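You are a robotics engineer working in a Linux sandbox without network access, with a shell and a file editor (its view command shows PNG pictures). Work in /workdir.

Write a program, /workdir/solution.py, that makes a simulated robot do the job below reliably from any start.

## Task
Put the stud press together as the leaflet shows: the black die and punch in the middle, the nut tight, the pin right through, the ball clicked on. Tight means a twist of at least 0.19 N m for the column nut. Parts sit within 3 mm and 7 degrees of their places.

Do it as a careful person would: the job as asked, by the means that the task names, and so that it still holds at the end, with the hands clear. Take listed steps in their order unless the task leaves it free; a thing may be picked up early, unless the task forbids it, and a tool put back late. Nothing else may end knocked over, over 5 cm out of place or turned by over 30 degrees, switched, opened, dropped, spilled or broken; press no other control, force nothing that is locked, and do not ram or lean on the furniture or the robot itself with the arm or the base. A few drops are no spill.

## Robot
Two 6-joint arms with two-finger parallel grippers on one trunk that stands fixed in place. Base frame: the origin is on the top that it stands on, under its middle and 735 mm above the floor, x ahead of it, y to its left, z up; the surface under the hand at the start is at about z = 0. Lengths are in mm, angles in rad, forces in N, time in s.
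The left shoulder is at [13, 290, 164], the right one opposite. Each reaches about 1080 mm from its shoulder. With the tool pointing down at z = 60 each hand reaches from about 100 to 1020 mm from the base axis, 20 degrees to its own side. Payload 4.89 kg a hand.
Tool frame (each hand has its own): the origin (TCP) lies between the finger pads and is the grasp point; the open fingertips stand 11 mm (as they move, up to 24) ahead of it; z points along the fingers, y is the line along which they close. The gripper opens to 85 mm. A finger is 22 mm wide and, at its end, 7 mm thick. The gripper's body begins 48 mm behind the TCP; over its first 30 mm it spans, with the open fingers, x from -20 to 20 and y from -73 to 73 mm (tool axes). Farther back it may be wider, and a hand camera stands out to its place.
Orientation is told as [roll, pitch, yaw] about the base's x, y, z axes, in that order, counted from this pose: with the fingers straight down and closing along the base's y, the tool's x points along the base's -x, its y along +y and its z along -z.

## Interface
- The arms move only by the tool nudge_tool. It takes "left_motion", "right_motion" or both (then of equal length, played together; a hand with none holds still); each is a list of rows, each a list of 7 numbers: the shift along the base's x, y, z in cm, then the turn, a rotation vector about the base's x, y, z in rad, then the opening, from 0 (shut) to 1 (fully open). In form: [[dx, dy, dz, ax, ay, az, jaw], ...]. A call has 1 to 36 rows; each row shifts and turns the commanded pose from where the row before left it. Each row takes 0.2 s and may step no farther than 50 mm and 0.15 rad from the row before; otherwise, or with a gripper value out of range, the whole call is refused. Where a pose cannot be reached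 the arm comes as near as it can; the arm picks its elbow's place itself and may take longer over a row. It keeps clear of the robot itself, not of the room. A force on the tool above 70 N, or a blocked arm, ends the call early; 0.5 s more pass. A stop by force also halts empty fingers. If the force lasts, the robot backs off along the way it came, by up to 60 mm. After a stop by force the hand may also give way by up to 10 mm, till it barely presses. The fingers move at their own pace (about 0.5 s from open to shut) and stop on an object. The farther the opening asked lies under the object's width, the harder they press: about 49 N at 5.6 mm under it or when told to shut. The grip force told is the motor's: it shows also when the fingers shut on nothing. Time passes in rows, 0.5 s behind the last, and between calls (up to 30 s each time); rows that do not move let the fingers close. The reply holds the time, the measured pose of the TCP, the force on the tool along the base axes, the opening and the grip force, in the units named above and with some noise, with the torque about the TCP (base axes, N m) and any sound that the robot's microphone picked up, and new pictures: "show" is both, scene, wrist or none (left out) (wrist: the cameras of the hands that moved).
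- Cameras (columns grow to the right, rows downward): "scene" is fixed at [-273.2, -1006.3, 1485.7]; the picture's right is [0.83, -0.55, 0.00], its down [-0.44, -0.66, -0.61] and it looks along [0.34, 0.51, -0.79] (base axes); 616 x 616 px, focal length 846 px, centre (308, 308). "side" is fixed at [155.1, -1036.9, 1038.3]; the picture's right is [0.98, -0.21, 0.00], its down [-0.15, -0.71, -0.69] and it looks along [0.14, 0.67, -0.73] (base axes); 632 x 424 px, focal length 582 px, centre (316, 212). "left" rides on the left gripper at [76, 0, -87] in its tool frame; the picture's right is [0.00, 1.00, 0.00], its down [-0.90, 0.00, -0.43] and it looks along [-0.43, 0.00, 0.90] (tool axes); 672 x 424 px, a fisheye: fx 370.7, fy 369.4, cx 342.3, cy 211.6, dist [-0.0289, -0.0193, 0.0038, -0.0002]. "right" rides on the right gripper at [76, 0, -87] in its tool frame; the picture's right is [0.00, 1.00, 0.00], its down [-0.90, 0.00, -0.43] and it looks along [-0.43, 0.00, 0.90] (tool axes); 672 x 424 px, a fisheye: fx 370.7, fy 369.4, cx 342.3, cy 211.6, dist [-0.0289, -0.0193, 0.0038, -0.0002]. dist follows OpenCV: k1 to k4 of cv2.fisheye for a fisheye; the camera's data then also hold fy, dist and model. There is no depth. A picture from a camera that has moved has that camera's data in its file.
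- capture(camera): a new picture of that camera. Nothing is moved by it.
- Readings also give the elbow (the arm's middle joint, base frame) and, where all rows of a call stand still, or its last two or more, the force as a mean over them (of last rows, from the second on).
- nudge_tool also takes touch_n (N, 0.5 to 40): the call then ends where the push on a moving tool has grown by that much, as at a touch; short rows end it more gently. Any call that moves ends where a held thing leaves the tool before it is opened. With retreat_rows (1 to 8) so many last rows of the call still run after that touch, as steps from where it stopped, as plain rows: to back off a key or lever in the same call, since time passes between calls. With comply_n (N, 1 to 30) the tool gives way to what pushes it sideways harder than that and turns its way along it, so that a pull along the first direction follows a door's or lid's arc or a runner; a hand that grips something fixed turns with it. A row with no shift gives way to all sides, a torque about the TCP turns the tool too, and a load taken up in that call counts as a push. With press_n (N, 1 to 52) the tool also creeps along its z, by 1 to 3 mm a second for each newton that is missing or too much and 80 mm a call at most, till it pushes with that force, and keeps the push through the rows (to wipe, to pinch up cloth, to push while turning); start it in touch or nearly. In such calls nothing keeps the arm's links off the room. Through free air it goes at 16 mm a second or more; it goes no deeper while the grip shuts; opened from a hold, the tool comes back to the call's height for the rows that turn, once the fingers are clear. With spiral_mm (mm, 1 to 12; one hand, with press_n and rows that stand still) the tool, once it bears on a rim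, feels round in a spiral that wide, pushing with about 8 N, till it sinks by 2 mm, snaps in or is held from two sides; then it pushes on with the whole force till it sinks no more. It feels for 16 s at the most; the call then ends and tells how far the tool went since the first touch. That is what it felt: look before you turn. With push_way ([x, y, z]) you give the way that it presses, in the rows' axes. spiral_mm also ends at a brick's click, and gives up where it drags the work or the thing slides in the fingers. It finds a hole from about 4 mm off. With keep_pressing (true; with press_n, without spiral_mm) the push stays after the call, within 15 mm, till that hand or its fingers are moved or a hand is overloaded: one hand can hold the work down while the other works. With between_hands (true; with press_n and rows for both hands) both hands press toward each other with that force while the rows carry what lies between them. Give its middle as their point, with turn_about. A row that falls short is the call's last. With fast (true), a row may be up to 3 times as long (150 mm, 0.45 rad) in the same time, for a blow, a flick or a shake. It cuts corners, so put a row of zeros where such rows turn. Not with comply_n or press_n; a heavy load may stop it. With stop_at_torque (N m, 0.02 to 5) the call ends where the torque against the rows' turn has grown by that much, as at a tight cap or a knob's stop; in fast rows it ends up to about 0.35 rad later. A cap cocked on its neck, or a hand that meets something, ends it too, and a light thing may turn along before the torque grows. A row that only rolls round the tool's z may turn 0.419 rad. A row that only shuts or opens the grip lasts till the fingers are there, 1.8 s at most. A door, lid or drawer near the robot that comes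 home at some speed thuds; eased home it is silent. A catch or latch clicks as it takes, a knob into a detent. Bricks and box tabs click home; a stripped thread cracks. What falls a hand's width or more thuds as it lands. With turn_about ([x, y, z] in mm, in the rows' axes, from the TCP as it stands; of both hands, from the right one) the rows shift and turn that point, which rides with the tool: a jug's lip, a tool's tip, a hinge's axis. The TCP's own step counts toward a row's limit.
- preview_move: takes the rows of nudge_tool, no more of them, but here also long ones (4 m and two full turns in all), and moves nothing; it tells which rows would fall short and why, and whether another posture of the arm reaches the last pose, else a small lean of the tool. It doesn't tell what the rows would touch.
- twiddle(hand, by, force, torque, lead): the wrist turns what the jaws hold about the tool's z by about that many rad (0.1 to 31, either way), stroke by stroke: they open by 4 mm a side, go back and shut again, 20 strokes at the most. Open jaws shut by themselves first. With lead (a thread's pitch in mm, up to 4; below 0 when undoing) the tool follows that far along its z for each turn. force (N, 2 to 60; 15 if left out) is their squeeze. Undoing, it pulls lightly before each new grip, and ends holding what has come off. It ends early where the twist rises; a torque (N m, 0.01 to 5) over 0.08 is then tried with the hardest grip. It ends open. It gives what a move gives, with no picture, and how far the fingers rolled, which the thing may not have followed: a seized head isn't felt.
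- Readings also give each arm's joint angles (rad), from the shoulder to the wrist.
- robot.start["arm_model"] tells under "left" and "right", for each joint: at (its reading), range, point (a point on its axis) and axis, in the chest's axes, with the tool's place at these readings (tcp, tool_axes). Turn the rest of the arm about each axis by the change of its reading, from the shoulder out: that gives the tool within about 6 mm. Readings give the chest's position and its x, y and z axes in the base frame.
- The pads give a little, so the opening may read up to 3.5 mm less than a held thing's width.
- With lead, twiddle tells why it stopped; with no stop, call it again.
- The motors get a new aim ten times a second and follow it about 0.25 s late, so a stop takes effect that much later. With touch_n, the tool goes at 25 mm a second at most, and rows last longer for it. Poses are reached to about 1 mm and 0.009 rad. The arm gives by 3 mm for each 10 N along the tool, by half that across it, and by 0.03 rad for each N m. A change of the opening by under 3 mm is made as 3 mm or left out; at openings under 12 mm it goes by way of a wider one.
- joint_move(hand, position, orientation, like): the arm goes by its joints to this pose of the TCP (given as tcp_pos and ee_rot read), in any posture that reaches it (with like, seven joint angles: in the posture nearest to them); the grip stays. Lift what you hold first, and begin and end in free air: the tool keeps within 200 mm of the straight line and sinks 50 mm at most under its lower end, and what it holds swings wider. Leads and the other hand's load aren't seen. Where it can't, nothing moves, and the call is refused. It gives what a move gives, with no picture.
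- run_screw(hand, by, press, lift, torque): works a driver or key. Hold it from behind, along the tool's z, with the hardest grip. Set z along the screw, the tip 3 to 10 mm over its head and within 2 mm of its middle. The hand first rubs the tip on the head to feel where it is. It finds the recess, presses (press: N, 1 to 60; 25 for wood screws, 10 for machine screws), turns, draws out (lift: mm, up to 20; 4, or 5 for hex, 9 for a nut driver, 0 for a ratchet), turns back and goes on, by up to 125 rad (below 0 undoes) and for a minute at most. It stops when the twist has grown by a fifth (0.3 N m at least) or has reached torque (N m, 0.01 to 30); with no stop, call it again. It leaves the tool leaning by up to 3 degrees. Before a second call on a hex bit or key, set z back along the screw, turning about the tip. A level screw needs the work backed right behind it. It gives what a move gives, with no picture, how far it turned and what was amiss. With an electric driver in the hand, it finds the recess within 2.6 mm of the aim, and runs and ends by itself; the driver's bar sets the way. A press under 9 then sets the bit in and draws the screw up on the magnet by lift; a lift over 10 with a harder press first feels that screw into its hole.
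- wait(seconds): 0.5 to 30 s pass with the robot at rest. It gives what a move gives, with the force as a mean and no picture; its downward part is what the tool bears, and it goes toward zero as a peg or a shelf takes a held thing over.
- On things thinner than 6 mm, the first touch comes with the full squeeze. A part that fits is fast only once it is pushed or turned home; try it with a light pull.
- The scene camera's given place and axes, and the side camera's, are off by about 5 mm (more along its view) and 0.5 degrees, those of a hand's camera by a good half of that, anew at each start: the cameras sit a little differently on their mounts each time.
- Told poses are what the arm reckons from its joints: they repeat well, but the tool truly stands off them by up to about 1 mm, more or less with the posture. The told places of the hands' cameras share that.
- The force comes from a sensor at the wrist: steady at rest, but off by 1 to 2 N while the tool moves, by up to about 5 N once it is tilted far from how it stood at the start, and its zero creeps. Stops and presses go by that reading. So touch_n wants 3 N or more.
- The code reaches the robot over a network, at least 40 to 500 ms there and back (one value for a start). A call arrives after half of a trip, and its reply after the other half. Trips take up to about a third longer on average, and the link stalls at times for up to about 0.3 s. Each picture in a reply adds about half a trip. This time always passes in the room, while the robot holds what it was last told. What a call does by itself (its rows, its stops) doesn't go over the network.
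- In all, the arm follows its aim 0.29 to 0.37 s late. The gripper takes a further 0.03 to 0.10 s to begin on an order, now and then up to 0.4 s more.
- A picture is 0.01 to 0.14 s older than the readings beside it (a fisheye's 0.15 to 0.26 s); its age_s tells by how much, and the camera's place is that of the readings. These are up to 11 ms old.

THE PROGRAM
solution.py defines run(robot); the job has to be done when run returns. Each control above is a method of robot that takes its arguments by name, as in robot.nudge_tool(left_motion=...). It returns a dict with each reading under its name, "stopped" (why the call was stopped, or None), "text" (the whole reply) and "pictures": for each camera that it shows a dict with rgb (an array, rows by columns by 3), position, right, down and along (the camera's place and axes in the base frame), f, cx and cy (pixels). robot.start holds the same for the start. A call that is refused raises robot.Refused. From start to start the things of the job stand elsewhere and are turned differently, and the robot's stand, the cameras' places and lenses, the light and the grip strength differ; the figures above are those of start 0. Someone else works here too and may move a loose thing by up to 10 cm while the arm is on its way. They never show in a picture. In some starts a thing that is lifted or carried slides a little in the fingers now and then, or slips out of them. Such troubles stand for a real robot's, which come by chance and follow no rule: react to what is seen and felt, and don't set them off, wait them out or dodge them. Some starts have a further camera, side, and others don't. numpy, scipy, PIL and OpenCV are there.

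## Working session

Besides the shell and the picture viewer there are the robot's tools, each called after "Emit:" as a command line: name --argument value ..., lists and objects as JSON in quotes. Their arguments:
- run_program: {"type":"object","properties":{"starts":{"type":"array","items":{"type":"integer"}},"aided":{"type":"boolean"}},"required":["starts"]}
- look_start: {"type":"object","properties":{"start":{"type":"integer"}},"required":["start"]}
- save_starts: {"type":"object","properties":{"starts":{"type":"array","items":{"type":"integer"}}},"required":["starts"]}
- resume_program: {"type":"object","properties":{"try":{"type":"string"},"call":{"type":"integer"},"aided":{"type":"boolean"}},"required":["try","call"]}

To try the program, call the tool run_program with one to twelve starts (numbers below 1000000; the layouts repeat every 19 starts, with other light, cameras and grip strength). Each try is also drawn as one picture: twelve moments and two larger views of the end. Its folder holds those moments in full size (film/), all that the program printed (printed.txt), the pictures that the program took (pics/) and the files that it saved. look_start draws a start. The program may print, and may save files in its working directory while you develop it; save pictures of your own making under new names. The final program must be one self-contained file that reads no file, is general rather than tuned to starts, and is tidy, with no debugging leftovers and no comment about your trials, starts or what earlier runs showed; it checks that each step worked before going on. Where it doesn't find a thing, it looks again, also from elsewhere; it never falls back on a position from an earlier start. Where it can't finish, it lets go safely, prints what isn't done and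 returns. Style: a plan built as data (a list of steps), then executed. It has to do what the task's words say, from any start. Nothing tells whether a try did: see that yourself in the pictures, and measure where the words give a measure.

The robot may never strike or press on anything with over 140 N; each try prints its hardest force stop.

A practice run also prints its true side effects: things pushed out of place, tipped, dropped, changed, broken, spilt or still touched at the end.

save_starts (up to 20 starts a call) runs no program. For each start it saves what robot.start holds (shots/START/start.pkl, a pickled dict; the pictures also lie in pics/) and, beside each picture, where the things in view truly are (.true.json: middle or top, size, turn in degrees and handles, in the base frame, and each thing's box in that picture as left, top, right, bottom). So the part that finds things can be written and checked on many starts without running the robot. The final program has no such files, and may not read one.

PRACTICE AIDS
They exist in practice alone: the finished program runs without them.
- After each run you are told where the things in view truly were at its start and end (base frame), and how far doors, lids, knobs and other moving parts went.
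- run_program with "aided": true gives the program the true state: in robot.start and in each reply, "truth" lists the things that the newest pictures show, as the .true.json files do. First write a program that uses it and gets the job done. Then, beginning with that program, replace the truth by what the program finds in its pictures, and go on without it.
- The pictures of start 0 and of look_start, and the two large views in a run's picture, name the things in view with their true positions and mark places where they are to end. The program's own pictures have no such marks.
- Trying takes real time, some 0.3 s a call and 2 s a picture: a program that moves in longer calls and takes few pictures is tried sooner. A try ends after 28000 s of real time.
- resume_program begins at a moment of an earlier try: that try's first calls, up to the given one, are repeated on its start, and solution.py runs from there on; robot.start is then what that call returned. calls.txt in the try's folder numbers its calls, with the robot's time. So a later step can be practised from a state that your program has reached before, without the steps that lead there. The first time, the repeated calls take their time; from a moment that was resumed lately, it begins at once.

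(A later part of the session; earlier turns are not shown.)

```bash
cd /workdir
sed -n '/STEP 14/,$p' runs/031_start57/log.txt | cut -c1-190; echo; grep -B8 -A3 "cannot be fitted" runs/031_start60/log.txt | cut -c1-170 | head -16; echo;  grep -B8 -A3 "cannot be fitted" runs/031_start64/log.txt | cut -c1-170 | head -16
```

```text
  918 #257 == STEP 14 pin rss 322
  926 #259 examine pin ['v107', 'v108'] [447.4 -394.1 26.7] moved 2.72 tilt 90 [0.71] cpu1.9
  926 #259 choose_pick right lean 5 w 20.20 cost 0.47 mid [-26.2 0.0 18.6] rel 90 cpu0.3
  932 #261     like 0.73
  936 #263 reach_in corr [-0.1 0.4 -0.4] miss [0.7 0.1 0.1]  cpu0.0
  940 #265 pick_up width 20.70 F [1.1 -0.2 -1.2] cpu0.2
  944 #266 measure_hold v110 d [-0.8 0.9 0.0] rot 0.23 sup 0.70 cpu0.3
  944 #266 line_up drift [0.4 -0.1 0.3 -1.9] short 0.00 lean 0 yaw 1.57 cpu0.7
  952 #268     touch off [-0.2 0.8 -0.3] F [0.9 -1.6 0.3] w 20.30 stopped in row 26 (right hand): the force on the tool change 
  956 #270 is_seated pin True ['v111'] like 0.75 off [0.3 -0.9 0.5] drift [-0.1 0.5 -0.2 0.8] cpu0.3
  956 #270 == STEP 15 ball rss 322
  977 #275 examine ball ['v115', 'v116'] [626.2 355.2 15.9] moved 0.09 tilt 0 [0.91] cpu0.6
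  977 #275 examine ball ['v115', 'v116'] [626.2 355.2 15.9] moved 54.71 tilt 0 [0.91] cpu2.0
  991 #278 examine_ball 5 [0.3 0.2 -0.9] cpu1.2
  991 #278 choose_pick left lean 7 w 30.80 cost 0.18 mid [-0.0 0.0 14.9] rel 15 cpu0.6
  996 #280     like 0.64
 1000 #282 reach_in corr [-1.5 -1.0 0.3] miss [0.3 -0.3 0.2]  cpu0.0
 1005 #284 pick_up width 32.80 F [-0.2 0.3 -0.7] cpu0.1
 1005 #285 measure_hold v121 d [1.2 -0.9 0.1] rot -0.00 sup 0.84 cpu0.2
 1039 #294 inspect_ball True [-10.0 -10.0 99.0] cpu1.7
 1045 #295 measure_hold v124 d [-0.7 0.9 -0.4] rot -0.00 sup 0.89 cpu0.2
 1045 #295 line_up drift [1.3 1.4 -0.1 0.4] short 1.30 lean 8 yaw -1.05 cpu0.5
 1051 #299     touch off [-0.2 0.1 16.1] F [-0.1 -0.7 1.1] w 32.00 stopped in row 3 (left hand): the force on the tool changed  
 1054 #300     spiral off [-0.5 -0.4 7.4] F [0.0 0.5 0.4] w 32.00 stopped in row 3 (left hand): it sank and bears again, or is 
 1072 #301     spiral off [-1.5 -4.1 1.5] F [-1.9 1.0 11.2] w 31.60  
 1076 #303 is_seated ball False ['v125'] like 0.39 off [-1.4 1.4 1.6] drift [-0.7 -3.2 0.0 6.8] cpu0.2
 1087 #306 is_seated ball False ['v126', 'v127'] like 0.00 off [-1.4 1.4 0.3] drift [-1.1 -3.7 0.1 17.0] cpu0.4
 1116 #310 examine ball [] [321.0 -59.2 231.9] moved 0.00 tilt 0 [0.37] cpu9.8
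 1156 #323 survey ball[356 4 71]/10 ball[338 -87 45]/0 cpu12.9
 1192 #327 examine ball [] [356.2 3.6 70.9] moved 0.00 tilt 10 [0.39] cpu6.5
 1221 #332 examine ball [] [337.7 -86.8 44.8] moved 0.00 tilt 0 [0.29] cpu6.8
 1254 #344 survey ball[355 -80 50]/10 ball[97 331 17]/0 cpu11.6
 1292 #348 examine ball [] [355.4 -79.7 49.8] moved 0.00 tilt 10 [0.33] cpu7.2
 1310 #352 examine ball [] [97.2 330.7 17.2] moved 0.00 tilt 0 [0.19] cpu4.1
 1346 #364 survey ball[77 331 15]/0 ball[373 -29 83]/10 cpu11.8
 1372 #368 examine ball [] [77.5 330.7 14.9] moved 0.00 tilt 0 [0.23] cpu3.3
 1403 #373 examine ball [] [372.6 -29.5 83.4] moved 0.00 tilt 10 [0.25] cpu8.4
 1403 #373 !! seek the ball is nowhere to be seen
 1403 #373 !! carry_out the ball is nowhere to be seen
 1414 #375 END

  184 #57 examine brass die ['v033', 'v034'] [243.2 -325.4 20.3] moved 0.58 tilt 65 [0.76] cpu1.6
  184 #57 choose_pick left lean 22 w 21.20 cost 1.15 mid [-1.9 -0.0 27.7] rel 45 cpu1.7
  188 #58 !! pick_up the right arm is in the way
  188 #58 choose_pick right lean 20 w 21.20 cost 0.80 mid [-7.0 -0.0 24.4] rel 75 cpu6.9
  199 #60     like 0.79
  202 #62 reach_in corr [0.0 -0.5 0.0] miss [0.2 -0.1 -0.6]  cpu0.0
  207 #64 pick_up width 21.60 F [0.2 0.3 -0.8] cpu0.2
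  220 #68 put_down [315.1 -429.6 89.9] cpu0.2
  220 #68 !! hand_over the brass die cannot be fitted as it is held
  220 #68 !! make_ready the brass die cannot be fitted as it is held
  228 #70 examine brass die ['v036', 'v037'] [320.6 -428.6 21.8] moved 1.96 tilt 90 [0.79] cpu1.8
  228 #70 choose_pick right lean 0 w 8 cost 1.22 mid [14.8 -0.0 18.8] rel 90 cpu6.7
  241 #72     like 0.77

  824 #194 is_seated spring True ['v075'] like 0.99 off [-0.3 -0.4 -0.4] drift [0.0 0.0 0.2 0.3] cpu0.3
  824 #194 == STEP 9 spring rss 321
  839 #197 examine spring ['v076', 'v077'] [135.3 -55.5 8.6] moved 0.40 tilt 90 [0.8] cpu1.5
  839 #197 choose_pick right lean 15 w 16 cost 0.75 mid [3.8 -0.0 21.6] rel 75 cpu12.9
  857 #199     like 0.89
  861 #201 reach_in corr [0.3 -0.0 -0.1] miss [0.6 -0.2 0.6]  cpu0.0
  867 #203 pick_up width 15.60 F [-0.5 0.7 -0.8] cpu0.1
  884 #207 put_down [205.4 140.9 89.5] cpu0.4
  884 #207 !! hand_over the spring cannot be fitted as it is held
  884 #207 !! make_ready the spring cannot be fitted as it is held
  898 #210 examine spring ['v079', 'v080'] [203.7 136.2 19.6] moved 3.67 tilt 90 [0.66] cpu1.7
  898 #210 choose_pick left lean 45 w 16 cost 1.15 mid [-4.7 -0.0 25.1] rel 45 cpu1.2
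  907 #212     like 0.71
```

```bash
cd /workdir && wc -l src/*.py
```

```text
   304 src/a_geometry.py
   196 src/b_models.py
   207 src/c_arm.py
   226 src/d_vision.py
   228 src/e_finder.py
   250 src/f_cell.py
   199 src/g_scene.py
   186 src/h_grips.py
   307 src/i_actions.py
   123 src/j_plan.py
  2226 total
```

```bash
cd /workdir && cat src/j_plan.py && cat src/i_actions.py
```

```text
# ---------------------------------------------------------------- the plan

NUT_TORQUE, THREAD_PITCH = 0.3, 1.25
TRIES = 8


@dataclass(eq=False)
class Step:
    """One part, and how it is fitted to the part that it goes `on`, in that part's frame."""
    kind: Kind
    on: Kind
    seat: np.ndarray
    entry: float  # how far short of its seat it first meets something
    way: tuple = (0, 0, -1)  # the direction in which it goes in
    touch: float = 5.0  # the push at which it counts as having caught
    snug: float = 1.5  # how far short it may stop without being felt in
    slack: float = 0.0  # how far it may be left to slide home by its weight
    steepest: float = 1.0  # how far the hand may lean
    rest: float = 0.0  # how far short of its seat it stays until it is driven home
    finish: tuple = ()  # what is done to it once it is let go
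    sure: float = 0.48  # the likeness from which it counts as seen in its seat
    covers: tuple = ()  # earlier steps that are looked over first, as they cannot be mended afterwards
    through: "Step" = None  # the step that fits the part through which it is passed

    def support(self, cell):
        return next(part for part in cell.parts if part.fitted and part.kind is self.on)

    def way_in(self, cell):
        return self.support(cell).pose[:3, :3] @ self.way

    def home(self, cell, short=0.0):
        return shifted(self.support(cell).pose @ self.seat, -short * self.way_in(cell))


DIE_STEPS = [Step(kind, BASE, pose((0, y, 30.8)), entry=14, slack=5)
             for kind, y in zip((BRASS_DIE, BLACK_DIE, BRASS_DIE), STATIONS)]
FENCE_STEP = Step(FENCE, BASE, pose((33, 0, 28.5)), entry=17, covers=(*DIE_STEPS,))
SPRING_STEPS = [Step(SPRING, HEAD, pose((0, y, 15.8)), entry=4, sure=0.78) for y in STATIONS]
PUNCH_STEPS = [Step(kind, HEAD, pose((0, y, -12.3)), entry=52, slack=5, through=spring)
               for kind, y, spring in zip((BRASS_PUNCH, BLACK_PUNCH, BRASS_PUNCH), STATIONS, SPRING_STEPS)]
PLAN = [
    *DIE_STEPS,
    FENCE_STEP,
    Step(HEAD, BASE, pose((0, 0, 86)), entry=88, touch=9, steepest=0.6, covers=(*DIE_STEPS, FENCE_STEP)),
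    Step(WASHER, BASE, pose((COLUMN_X, 0, 156.3)), entry=19, slack=4),
    Step(NUT, BASE, pose((COLUMN_X, 0, 162.6)), entry=12.5, rest=8.3, finish=(screw_down,)),
    *SPRING_STEPS,
    *PUNCH_STEPS,
    Step(LEVER, HEAD, pose((0, 0, 52)), entry=21, covers=(*PUNCH_STEPS,)),
    Step(PIN, HEAD, pose((PIVOT_X, 23.5, 61), turn_onto(Z, -Y)), entry=42, way=(0, 1, 0), touch=8),
    Step(KNOB, LEVER, pose((HANDLE_X, 0, 79)), entry=13.5, snug=4, steepest=1.2, rest=1.3, finish=(click_on, centre_lever)),
]
KIT = [step.kind for step in PLAN]
LAST_LOOK = [step for step in PLAN if step.kind in (FENCE, LEVER, PIN, KNOB)]  # with these in place, the rest is captive


def carry_out(cell, step):
    """Fit the step's part; after a setback, go on from wherever the part then is."""
    part, placed, held_tries = None, False, 0
    for _ in range(TRIES):
        try:
            if step.covers and not part:
                insist_on(cell, step.covers)
            placed = placed and is_seated(cell, part, step, second_look(cell, part))
            if not placed:
                arm = next((arm for arm in cell.arms if arm.load), None)
                held_tries = held_tries + 1 if arm else 0
                if arm and (arm.load is not part or held_tries > 2):
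                    put_down(cell, arm)
                if not (arm and arm.load):
                    part, held_tries = seek(cell, step.kind, KIT, step.home(cell)), 0
                    arm = fetch(cell, part, step)
                arm = make_ready(cell, arm, step)
                fit_in(cell, arm, step)
                placed = True
                let_go(arm)
                if not is_seated(cell, part, step, [cell.view(arm)]):
                    continue
            for action in step.finish:
                action(cell, part, step)
            part.fitted = step
            return True
        except Setback as setback:
            print(f"Setback: {setback}.")
            if part:
                part.setbacks += 1
    return False


def withdraw(cell):
    """Put down whatever is still held, and take both hands away from the press."""
    for arm in cell.arms:
        with suppress(Setback):
            if arm.load:
                put_down(cell, arm)
        with suppress(Setback):
            cell.park(arm, np.array([[*apply(cell.bench, (50, 0, 120)), 130]]))


def names_of(steps):
    return ", ".join(step.kind.name for step in steps)


def run(robot):
    cell, remaining, redone = Cell(robot), list(PLAN), 0
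    try:
        get_bearings(cell)
        survey(cell, KIT)
        while remaining and redone < TRIES:
            try:
                if not carry_out(cell, remaining[0]):
                    break
                remaining.pop(0)
            except Undone as undone:
                print(f"Setback: out of its seat again: {names_of(undone.args)}.")
                remaining, redone = [*undone.args, *remaining], redone + 1
        with suppress(Setback):
            remaining = remaining or look_over(cell, LAST_LOOK)
    except Exception as trouble:
        print(f"Stopping: {trouble}.")
    if cell.bench is not None:
        withdraw(cell)
    print(f"Not in place: {names_of(remaining)}." if remaining else "The press is assembled.")
# ---------------------------------------------------------------- handling the parts

def close_on(arm, part, grip):
    arm.move(opening=0, rest=3)
    if abs(arm.width - grip.width) > 3.5:
        arm.move(opening=max(arm.width, grip.width) + SPREAD, rest=2)
        arm.move(backed(arm.aim, STANDOFF), step=15)
        raise Setback(f"the fingers did not close on the {part.kind.name} as they should")


def reach_in(arm, tool, part):
    """Run the open hand straight in to the pose; it backs out if it meets something on the way."""
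    standoff = arm.aim
    arm.move(backed(tool, 20), step=15)
    if arm.move(tool, step=3, touch_n=5, rest=1):
        if (tool - arm.tool)[:3, 3] @ tool[:3, 2] > 3:
            arm.move(backed(arm.aim, 20), standoff, step=15)
            part.shunned += ((arm, tool, part.setbacks),)
            raise Setback(f"the hand met something on its way to the {part.kind.name}")
        arm.move(backed(arm.aim, 1), step=3)


def approach(cell, arm, part, tool, then):
    """Travel to this pose for the part's sake and give the view from there."""
    try:
        cell.travel(arm, tool, then, show=True)
    except Setback:
        part.shunned += ((arm, tool, part.setbacks),)
        raise
    return cell.view(arm)


def pick_up(cell, part, arm, grip, tool):
    kind, others = part.kind, cell.things(part)
    arm.move(opening=grip.width + SPREAD)
    views = [approach(cell, arm, part, backed(tool, STANDOFF), [tool, shifted(tool, Z * LIFT)])]
    seen = fit(kind.shape, part.pose, views, others, (1.5, 1.5, 0.3, 0.005, 0.005, 0.02 * (not kind.round)), (6, 4, 3, 2, 1.5))
    if likeness(kind, seen, views, others) < 0.3:
        raise Setback(f"the {kind.name} is no longer where it was")
    reach_in(arm, seen @ inverse(part.pose) @ tool, part)
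    close_on(arm, part, grip)
    arm.load, part.grip = part, grip
    if arm.move(shifted(arm.aim, Z * LIFT), step=5, touch_n=22):
        let_go(arm)
        raise Setback(f"the {kind.name} is stuck")


def let_go(arm):
    """Open the fingers and draw the hand back."""
    width, part = arm.load.grip.width, arm.unload()
    arm.move(opening=width + SPREAD, rest=2)
    arm.move(backed(arm.aim, STANDOFF), step=15, show=True)
    return part


def put_down(cell, arm):
    """Set the held part down on a free spot of the board."""
    part, things = arm.load, cell.things()
    below = max(fingertip(part.grip.width), apply(part.grip.hold, part.kind.shape.skin)[:, 2].max())
    spots = apply(cell.bench, list(itertools.product(range(-90, 150, 20), range(-370, 371, 20), [BOARD_TOP + 20])))
    room = things[things.centre[:, 0, 2] > BOARD_TOP].distance(spots)
    for k in np.argsort(norm(spots - arm.aim[:3, 3]) / 12 - np.minimum(room, 70 + part.kind.shape.radius))[:150]:
        tool = pose(spots[k] + Z * below, tool_rotation(-Z, heading(spots[k] - arm.root)))
        if cell.stance(arm, tool, things) and cell.clearance(arm, tool, things) > 18 and cell.route(arm, tool, things):
            cell.travel(arm, tool)
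            arm.move(shifted(tool, -Z * 35), step=2, touch_n=4)
            break
    let_go(arm).lost = True


def clear_neighbour(cell, part):
    """Set the part's nearest loose neighbour down elsewhere; False if none can be taken."""
    loose = [other for other in cell.parts if not (other is part or other.fitted or other.lost)]
    for other in sorted(loose, key=lambda other: gap(part.kind.shape, part.pose, other.bulk, 80)):
        if gap(part.kind.shape, part.pose, other.bulk, 80) < 80 and examine(cell, other) and (picks := plain_picks(cell, other)):
            pick_up(cell, other, *picks[0])
            put_down(cell, picks[0][0])
            examine(cell, other)
            return True
    return False


def shove_out(cell, part):
    """Push the part slowly towards the open; False if there is no way to."""
    if not (plan := plan_shove(cell, part)):
        return False
    arm, tool, shift = plan
    arm.move(opening=0)
    cell.travel(arm, backed(tool, STANDOFF), then=[tool, shifted(tool, shift)])
    reach_in(arm, tool, part)
    arm.move(shifted(arm.aim, shift), step=2, touch_n=10)
    part.pose = shifted(part.pose, (arm.tool - tool)[:3, 3])
    arm.move(backed(shifted(arm.aim, -3 * unit(shift)), STANDOFF), step=15)
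    return True


def fetch(cell, part, step):
    """Pick the part up for this step and give the arm; where it is hemmed in, make room for the next try."""
    for pick in itertools.takewhile(bool, (choose_pick(cell, part, step) for _ in range(10))):
        with suppress(Blocked):
            pick_up(cell, part, *pick)
            return pick[0]
    first, second = (shove_out, clear_neighbour) if part.setbacks % 2 else (clear_neighbour, shove_out)
    if not first(cell, part):
        second(cell, part)
    raise Setback(f"there was no room to take the {part.kind.name}")


def hand_over(cell, giver, step):
    part, taker = giver.load, cell.other(giver)
    plan = plan_handover(cell, giver, part, part.grip, step)[1]
    if plan is None:
        put_down(cell, giver)
        raise Setback(f"the {part.kind.name} cannot be fitted as it is held")
    grip, offsets = plan
    taker.move(opening=grip.width + SPREAD)
    offset = cell.meet(giver, offsets, STANDOFF)
    held = giver.tool @ part.grip.hold
    seen = fit(part.kind.shape, held, [cell.view(taker)], cell.things(), (1, 1, 1, 0.003, 0.003, 0.003), (6, 4, 3, 2, 1.5))
    reach_in(taker, seen @ inverse(held) @ giver.tool @ offset, part)
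    close_on(taker, part, grip)
    let_go(giver)
    taker.load, part.grip = part, grip
    giver.move(backed(giver.aim, STANDOFF), step=15)
    return taker


def inspect_ball(cell, arm):
    """Show the held ball to the other camera until that has seen its hole squarely; False if it never does."""
    part, other = arm.load, cell.other(arm)
    own = cell.view(arm)
    measure_hold(cell, arm, own)
    centre, hand = apply(part.grip.hold, Z * KNOB_FLAT), hand_bulk(part.grip.width)
    views, expected = [own.moved(inverse(arm.tool))], -part.grip.hold[:3, 2]
    other.move(opening=OPEN)
    for _ in range(5):
        hole = -part.grip.hold[:3, 2]
        ways = [way for way in sphere(150) if way @ hole > 0.86 and np.isinf(hand.hit(centre + 16 * way, way[None], -3)[0])]
        offsets = [pose(centre, turn_onto(Z, way)) @ looking(Z * 165, np.zeros(3), yaw) for way in ways for yaw in steps(np.pi, 0.8)]
        offsets = [offset for offset in offsets if hand_gap(OPEN, offset, hand) > 15]
        if not offsets:
            break
        cell.meet(arm, offsets)
        views.append(cell.view(other).moved(inverse(arm.tool)))
        other.move(backed(other.aim, 60))
        hole, found = hole_in_ball(views, part.grip.hold, hand[:0], expected)
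        part.grip = replace(part.grip, hold=with_hole(part.grip.hold, hole))
        if found and angle_between(hole, views[-1].eye - centre) < 0.8:
            return True
    return False


def make_ready(cell, arm, step):
    """Pass the part from hand to hand until one can fit it; gives that arm."""
    for _ in range(3):
        if (step.kind is not KNOB or inspect_ball(cell, arm)) and plan_fit(cell, arm, arm.load, arm.load.grip, step)[0] < np.inf:
            return arm
        arm = hand_over(cell, arm, step)
    raise Setback(f"neither hand gets a grip with which it can fit the {step.kind.name}")


def line_up(cell, arm, step):
    """Hover before the seat and look at both; gives the tool's goal and how far short of its seat that leaves the part."""
    part, support = arm.load, step.support(cell)
    for _ in range(5):
        cost, plan = plan_fit(cell, arm, part, part.grip, step)
        if cost == np.inf:
            break
        tool, short = plan
        placing = tool @ part.grip.hold
        hover = shifted(tool, -step.way_in(cell) * (step.entry + HOVER - short))
        try:
            view = approach(cell, arm, part, hover, [tool, backed(tool, STANDOFF)])
        except Blocked:
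            continue
        measure_hold(cell, arm, view)
        change = drift(cell, cell.past_loads(view), support)
        goal, moved = change @ placing @ inverse(part.grip.hold), change @ support.pose
        support.pose = pose([*moved[:2, 3], support.pose[2, 3]], turn(Z * heading(moved[:3, 0])))
        if norm((goal - tool)[:3, 3]) < 6 and angle_between(goal[:3, 2], tool[:3, 2]) < 0.1:
            return goal, short
    raise Setback(f"the {part.kind.name}, as it sits in the fingers, cannot be brought before its seat")


def fit_in(cell, arm, step):
    """Guide the held part into its seat, feeling round for the way in where it catches."""
    if step.through:
        line_up(cell, arm, step)
        insist_on(cell, [step.through], cell.past_loads(cell.view(arm)))
    gripped = arm.load.grip.hold
    goal, short = line_up(cell, arm, step)
    way, hover, depth = step.way_in(cell), arm.aim, step.entry - short
    snug, near_enough = step.snug, np.clip(0.4 * depth, 2.5, 6)

    def left():
        return (goal - arm.tool)[:3, 3] @ way

    for hand in cell.arms:
        hand.heard.clear()
    arm.trim(shifted(goal, -way * (depth + 4)), way)
    if arm.move(shifted(goal, way * (3 if short == step.rest else 0)), step=2, rest=1, touch_n=step.touch):
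        slid = norm((arm.load.grip.hold - gripped)[:3, 3])  # by so much, a shallow seat's rim may be taken for its floor
        snug = min(snug, depth - 0.5 - 1.5 * slid)
    for press, width, least in ((10, 4, snug), (12, 4, near_enough), (16, 5, near_enough), (22, 6, near_enough)):
        if left() > least and norm(cross((goal - arm.tool)[:3, 3], way)) < 5.5:
            arm.move(rest=3, press_n=press, spiral_mm=width, push_way=way.tolist())
    if left() > near_enough:
        arm.move(shifted(arm.aim, -way * (depth + 4 - left())), step=4, touch_n=25)
        arm.move(hover, step=10)
        raise Setback(f"the {step.kind.name} does not go into its seat")


def is_seated(cell, part, step, views):
    """Whether the views show the part in its seat, or resting on the way into it."""
    part.pose = step.home(cell, step.rest)
    views = [view.moved(inverse(drift(cell, view, step.support(cell)))) for view in views]
    others, finds = cell.things(part), []
    for short in np.linspace(0, step.rest, 1 + int(step.rest / 3)):
        placing = fit(part.kind.shape, step.home(cell, short), views, others, (1, 1, 1.5, 0.02, 0.02, 0.02), (7, 5, 3, 2, 1.5))
        if part.kind.apart(placing, step.home(cell, short)) < max(2.8, 0.05 * part.kind.shape.radius):
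            finds.append((likeness(part.kind, placing, views, others), short))
    score, short = max(finds, default=(0, step.rest))
    part.pose = step.home(cell, short)
    return score > step.sure


def second_look(cell, part):
    """Two views of the end by which the part is held, as that stays in the open once it is fitted."""
    target, views = apply(part.pose, part.kind.pinches[0][0]), []
    for _ in range(2):
        views.append(cell.look_closely(target, 0.8 * part.kind.shape.radius, views, cell.things(part)))
    return views


def is_in_place(cell, part, step, view):
    """Whether the part is seated, as this view shows it or else on a second look."""
    return is_seated(cell, part, step, [view]) or is_seated(cell, part, step, second_look(cell, part))


def look_over(cell, steps, view=None):
    """Those of these earlier steps whose parts are no longer in their seats."""
    parts = {step: next(part for part in cell.parts if part.fitted is step) for step in steps}
    view = view or cell.look_closely(np.mean([part.middle for part in parts.values()], 0), 40, [], cell.things(*parts.values()))
    return [step for step, part in parts.items() if not is_in_place(cell, part, step, view)]


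def insist_on(cell, steps, view=None):
    """Have those of these earlier steps done again whose parts have left their seats."""
    if undone := look_over(cell, steps, view):
        for part in cell.parts:
            part.fitted = None if part.fitted in undone else part.fitted
        raise Undone(*undone)


def come_over(cell, part, support, opening, height, yaw=None):
    """Bring a hand straight over the part's axis; gives the arm and its pose with the fingertips at that height of the part."""
    place, things = apply(part.pose, Z * (height + fingertip(opening))), cell.things()
    for arm in sorted(cell.arms, key=lambda arm: norm(arm.aim[:3, 3] - place)):
        for angle in heading(place - arm.root) + np.array([0, -0.5, 0.5, -1, 1]) if yaw is None else [yaw]:
            tool = pose(place, tool_rotation(-Z, angle))
            if cell.stance(arm, tool, things) and cell.stance(arm, backed(tool, STANDOFF), things):
                arm.move(opening=opening)
                cell.travel(arm, backed(tool, STANDOFF), then=[tool], show=True)
                return arm, drift(cell, cell.view(arm), support) @ tool
    raise Setback(f"no hand can get over the {part.kind.name}")


def screw_down(cell, part, step):
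    arm, tool = come_over(cell, part, step.support(cell), 40, 6)
    reach_in(arm, tool, part)
    tight, height = False, np.inf
    while not tight and tool[2, 3] - step.rest - 4 < arm.tool[2, 3] < height - 1:
        height = arm.tool[2, 3]
        tight = arm.screw(NUT_TORQUE, THREAD_PITCH)
    arm.unwind(STANDOFF)
    arm.move(backed(tool, STANDOFF), show=True)
    if not (tight and is_in_place(cell, part, replace(step, rest=0.0), cell.view(arm))):
        raise Setback("the nut is not down tight")


def click_on(cell, part, step):
    if cell.has_heard("snap"):
        return
    arm, tool = come_over(cell, part, step.support(cell), 0, KNOB_FLAT + KNOB_RADIUS)
    arm.move(backed(tool, 6), step=15)
    if arm.move(backed(tool, -8), step=2, touch_n=4):
        for press in (40, 52):
            if not cell.has_heard("snap"):
                arm.move(rest=15, press_n=press)
    with suppress(Setback):  # the arm springs back as the load comes off, and may end a little beside its aim
        arm.move(backed(tool, STANDOFF), step=15)
    if not cell.has_heard("snap"):
        raise Setback("the ball has not clicked on")


def centre_lever(cell, part, step):
    """Pinch the ball from both sides where it should stand, as the lever has play in its fork."""
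    lever, opening = step.support(cell), 55
    lever.pose = lever.fitted.home(cell)
    part.pose = step.home(cell)
    arm, tool = come_over(cell, part, lever.fitted.support(cell), opening, KNOB_FLAT - 4, heading(lever.pose[:3, 0]))
    reach_in(arm, tool, part)
    arm.move(opening=2 * KNOB_RADIUS - 2, rest=4)
    arm.move(opening=opening, rest=2)
    arm.move(backed(tool, STANDOFF), step=15, show=True)
    if not is_in_place(cell, lever, lever.fitted, cell.view(arm)):
        raise Setback("the lever stands askew")
```

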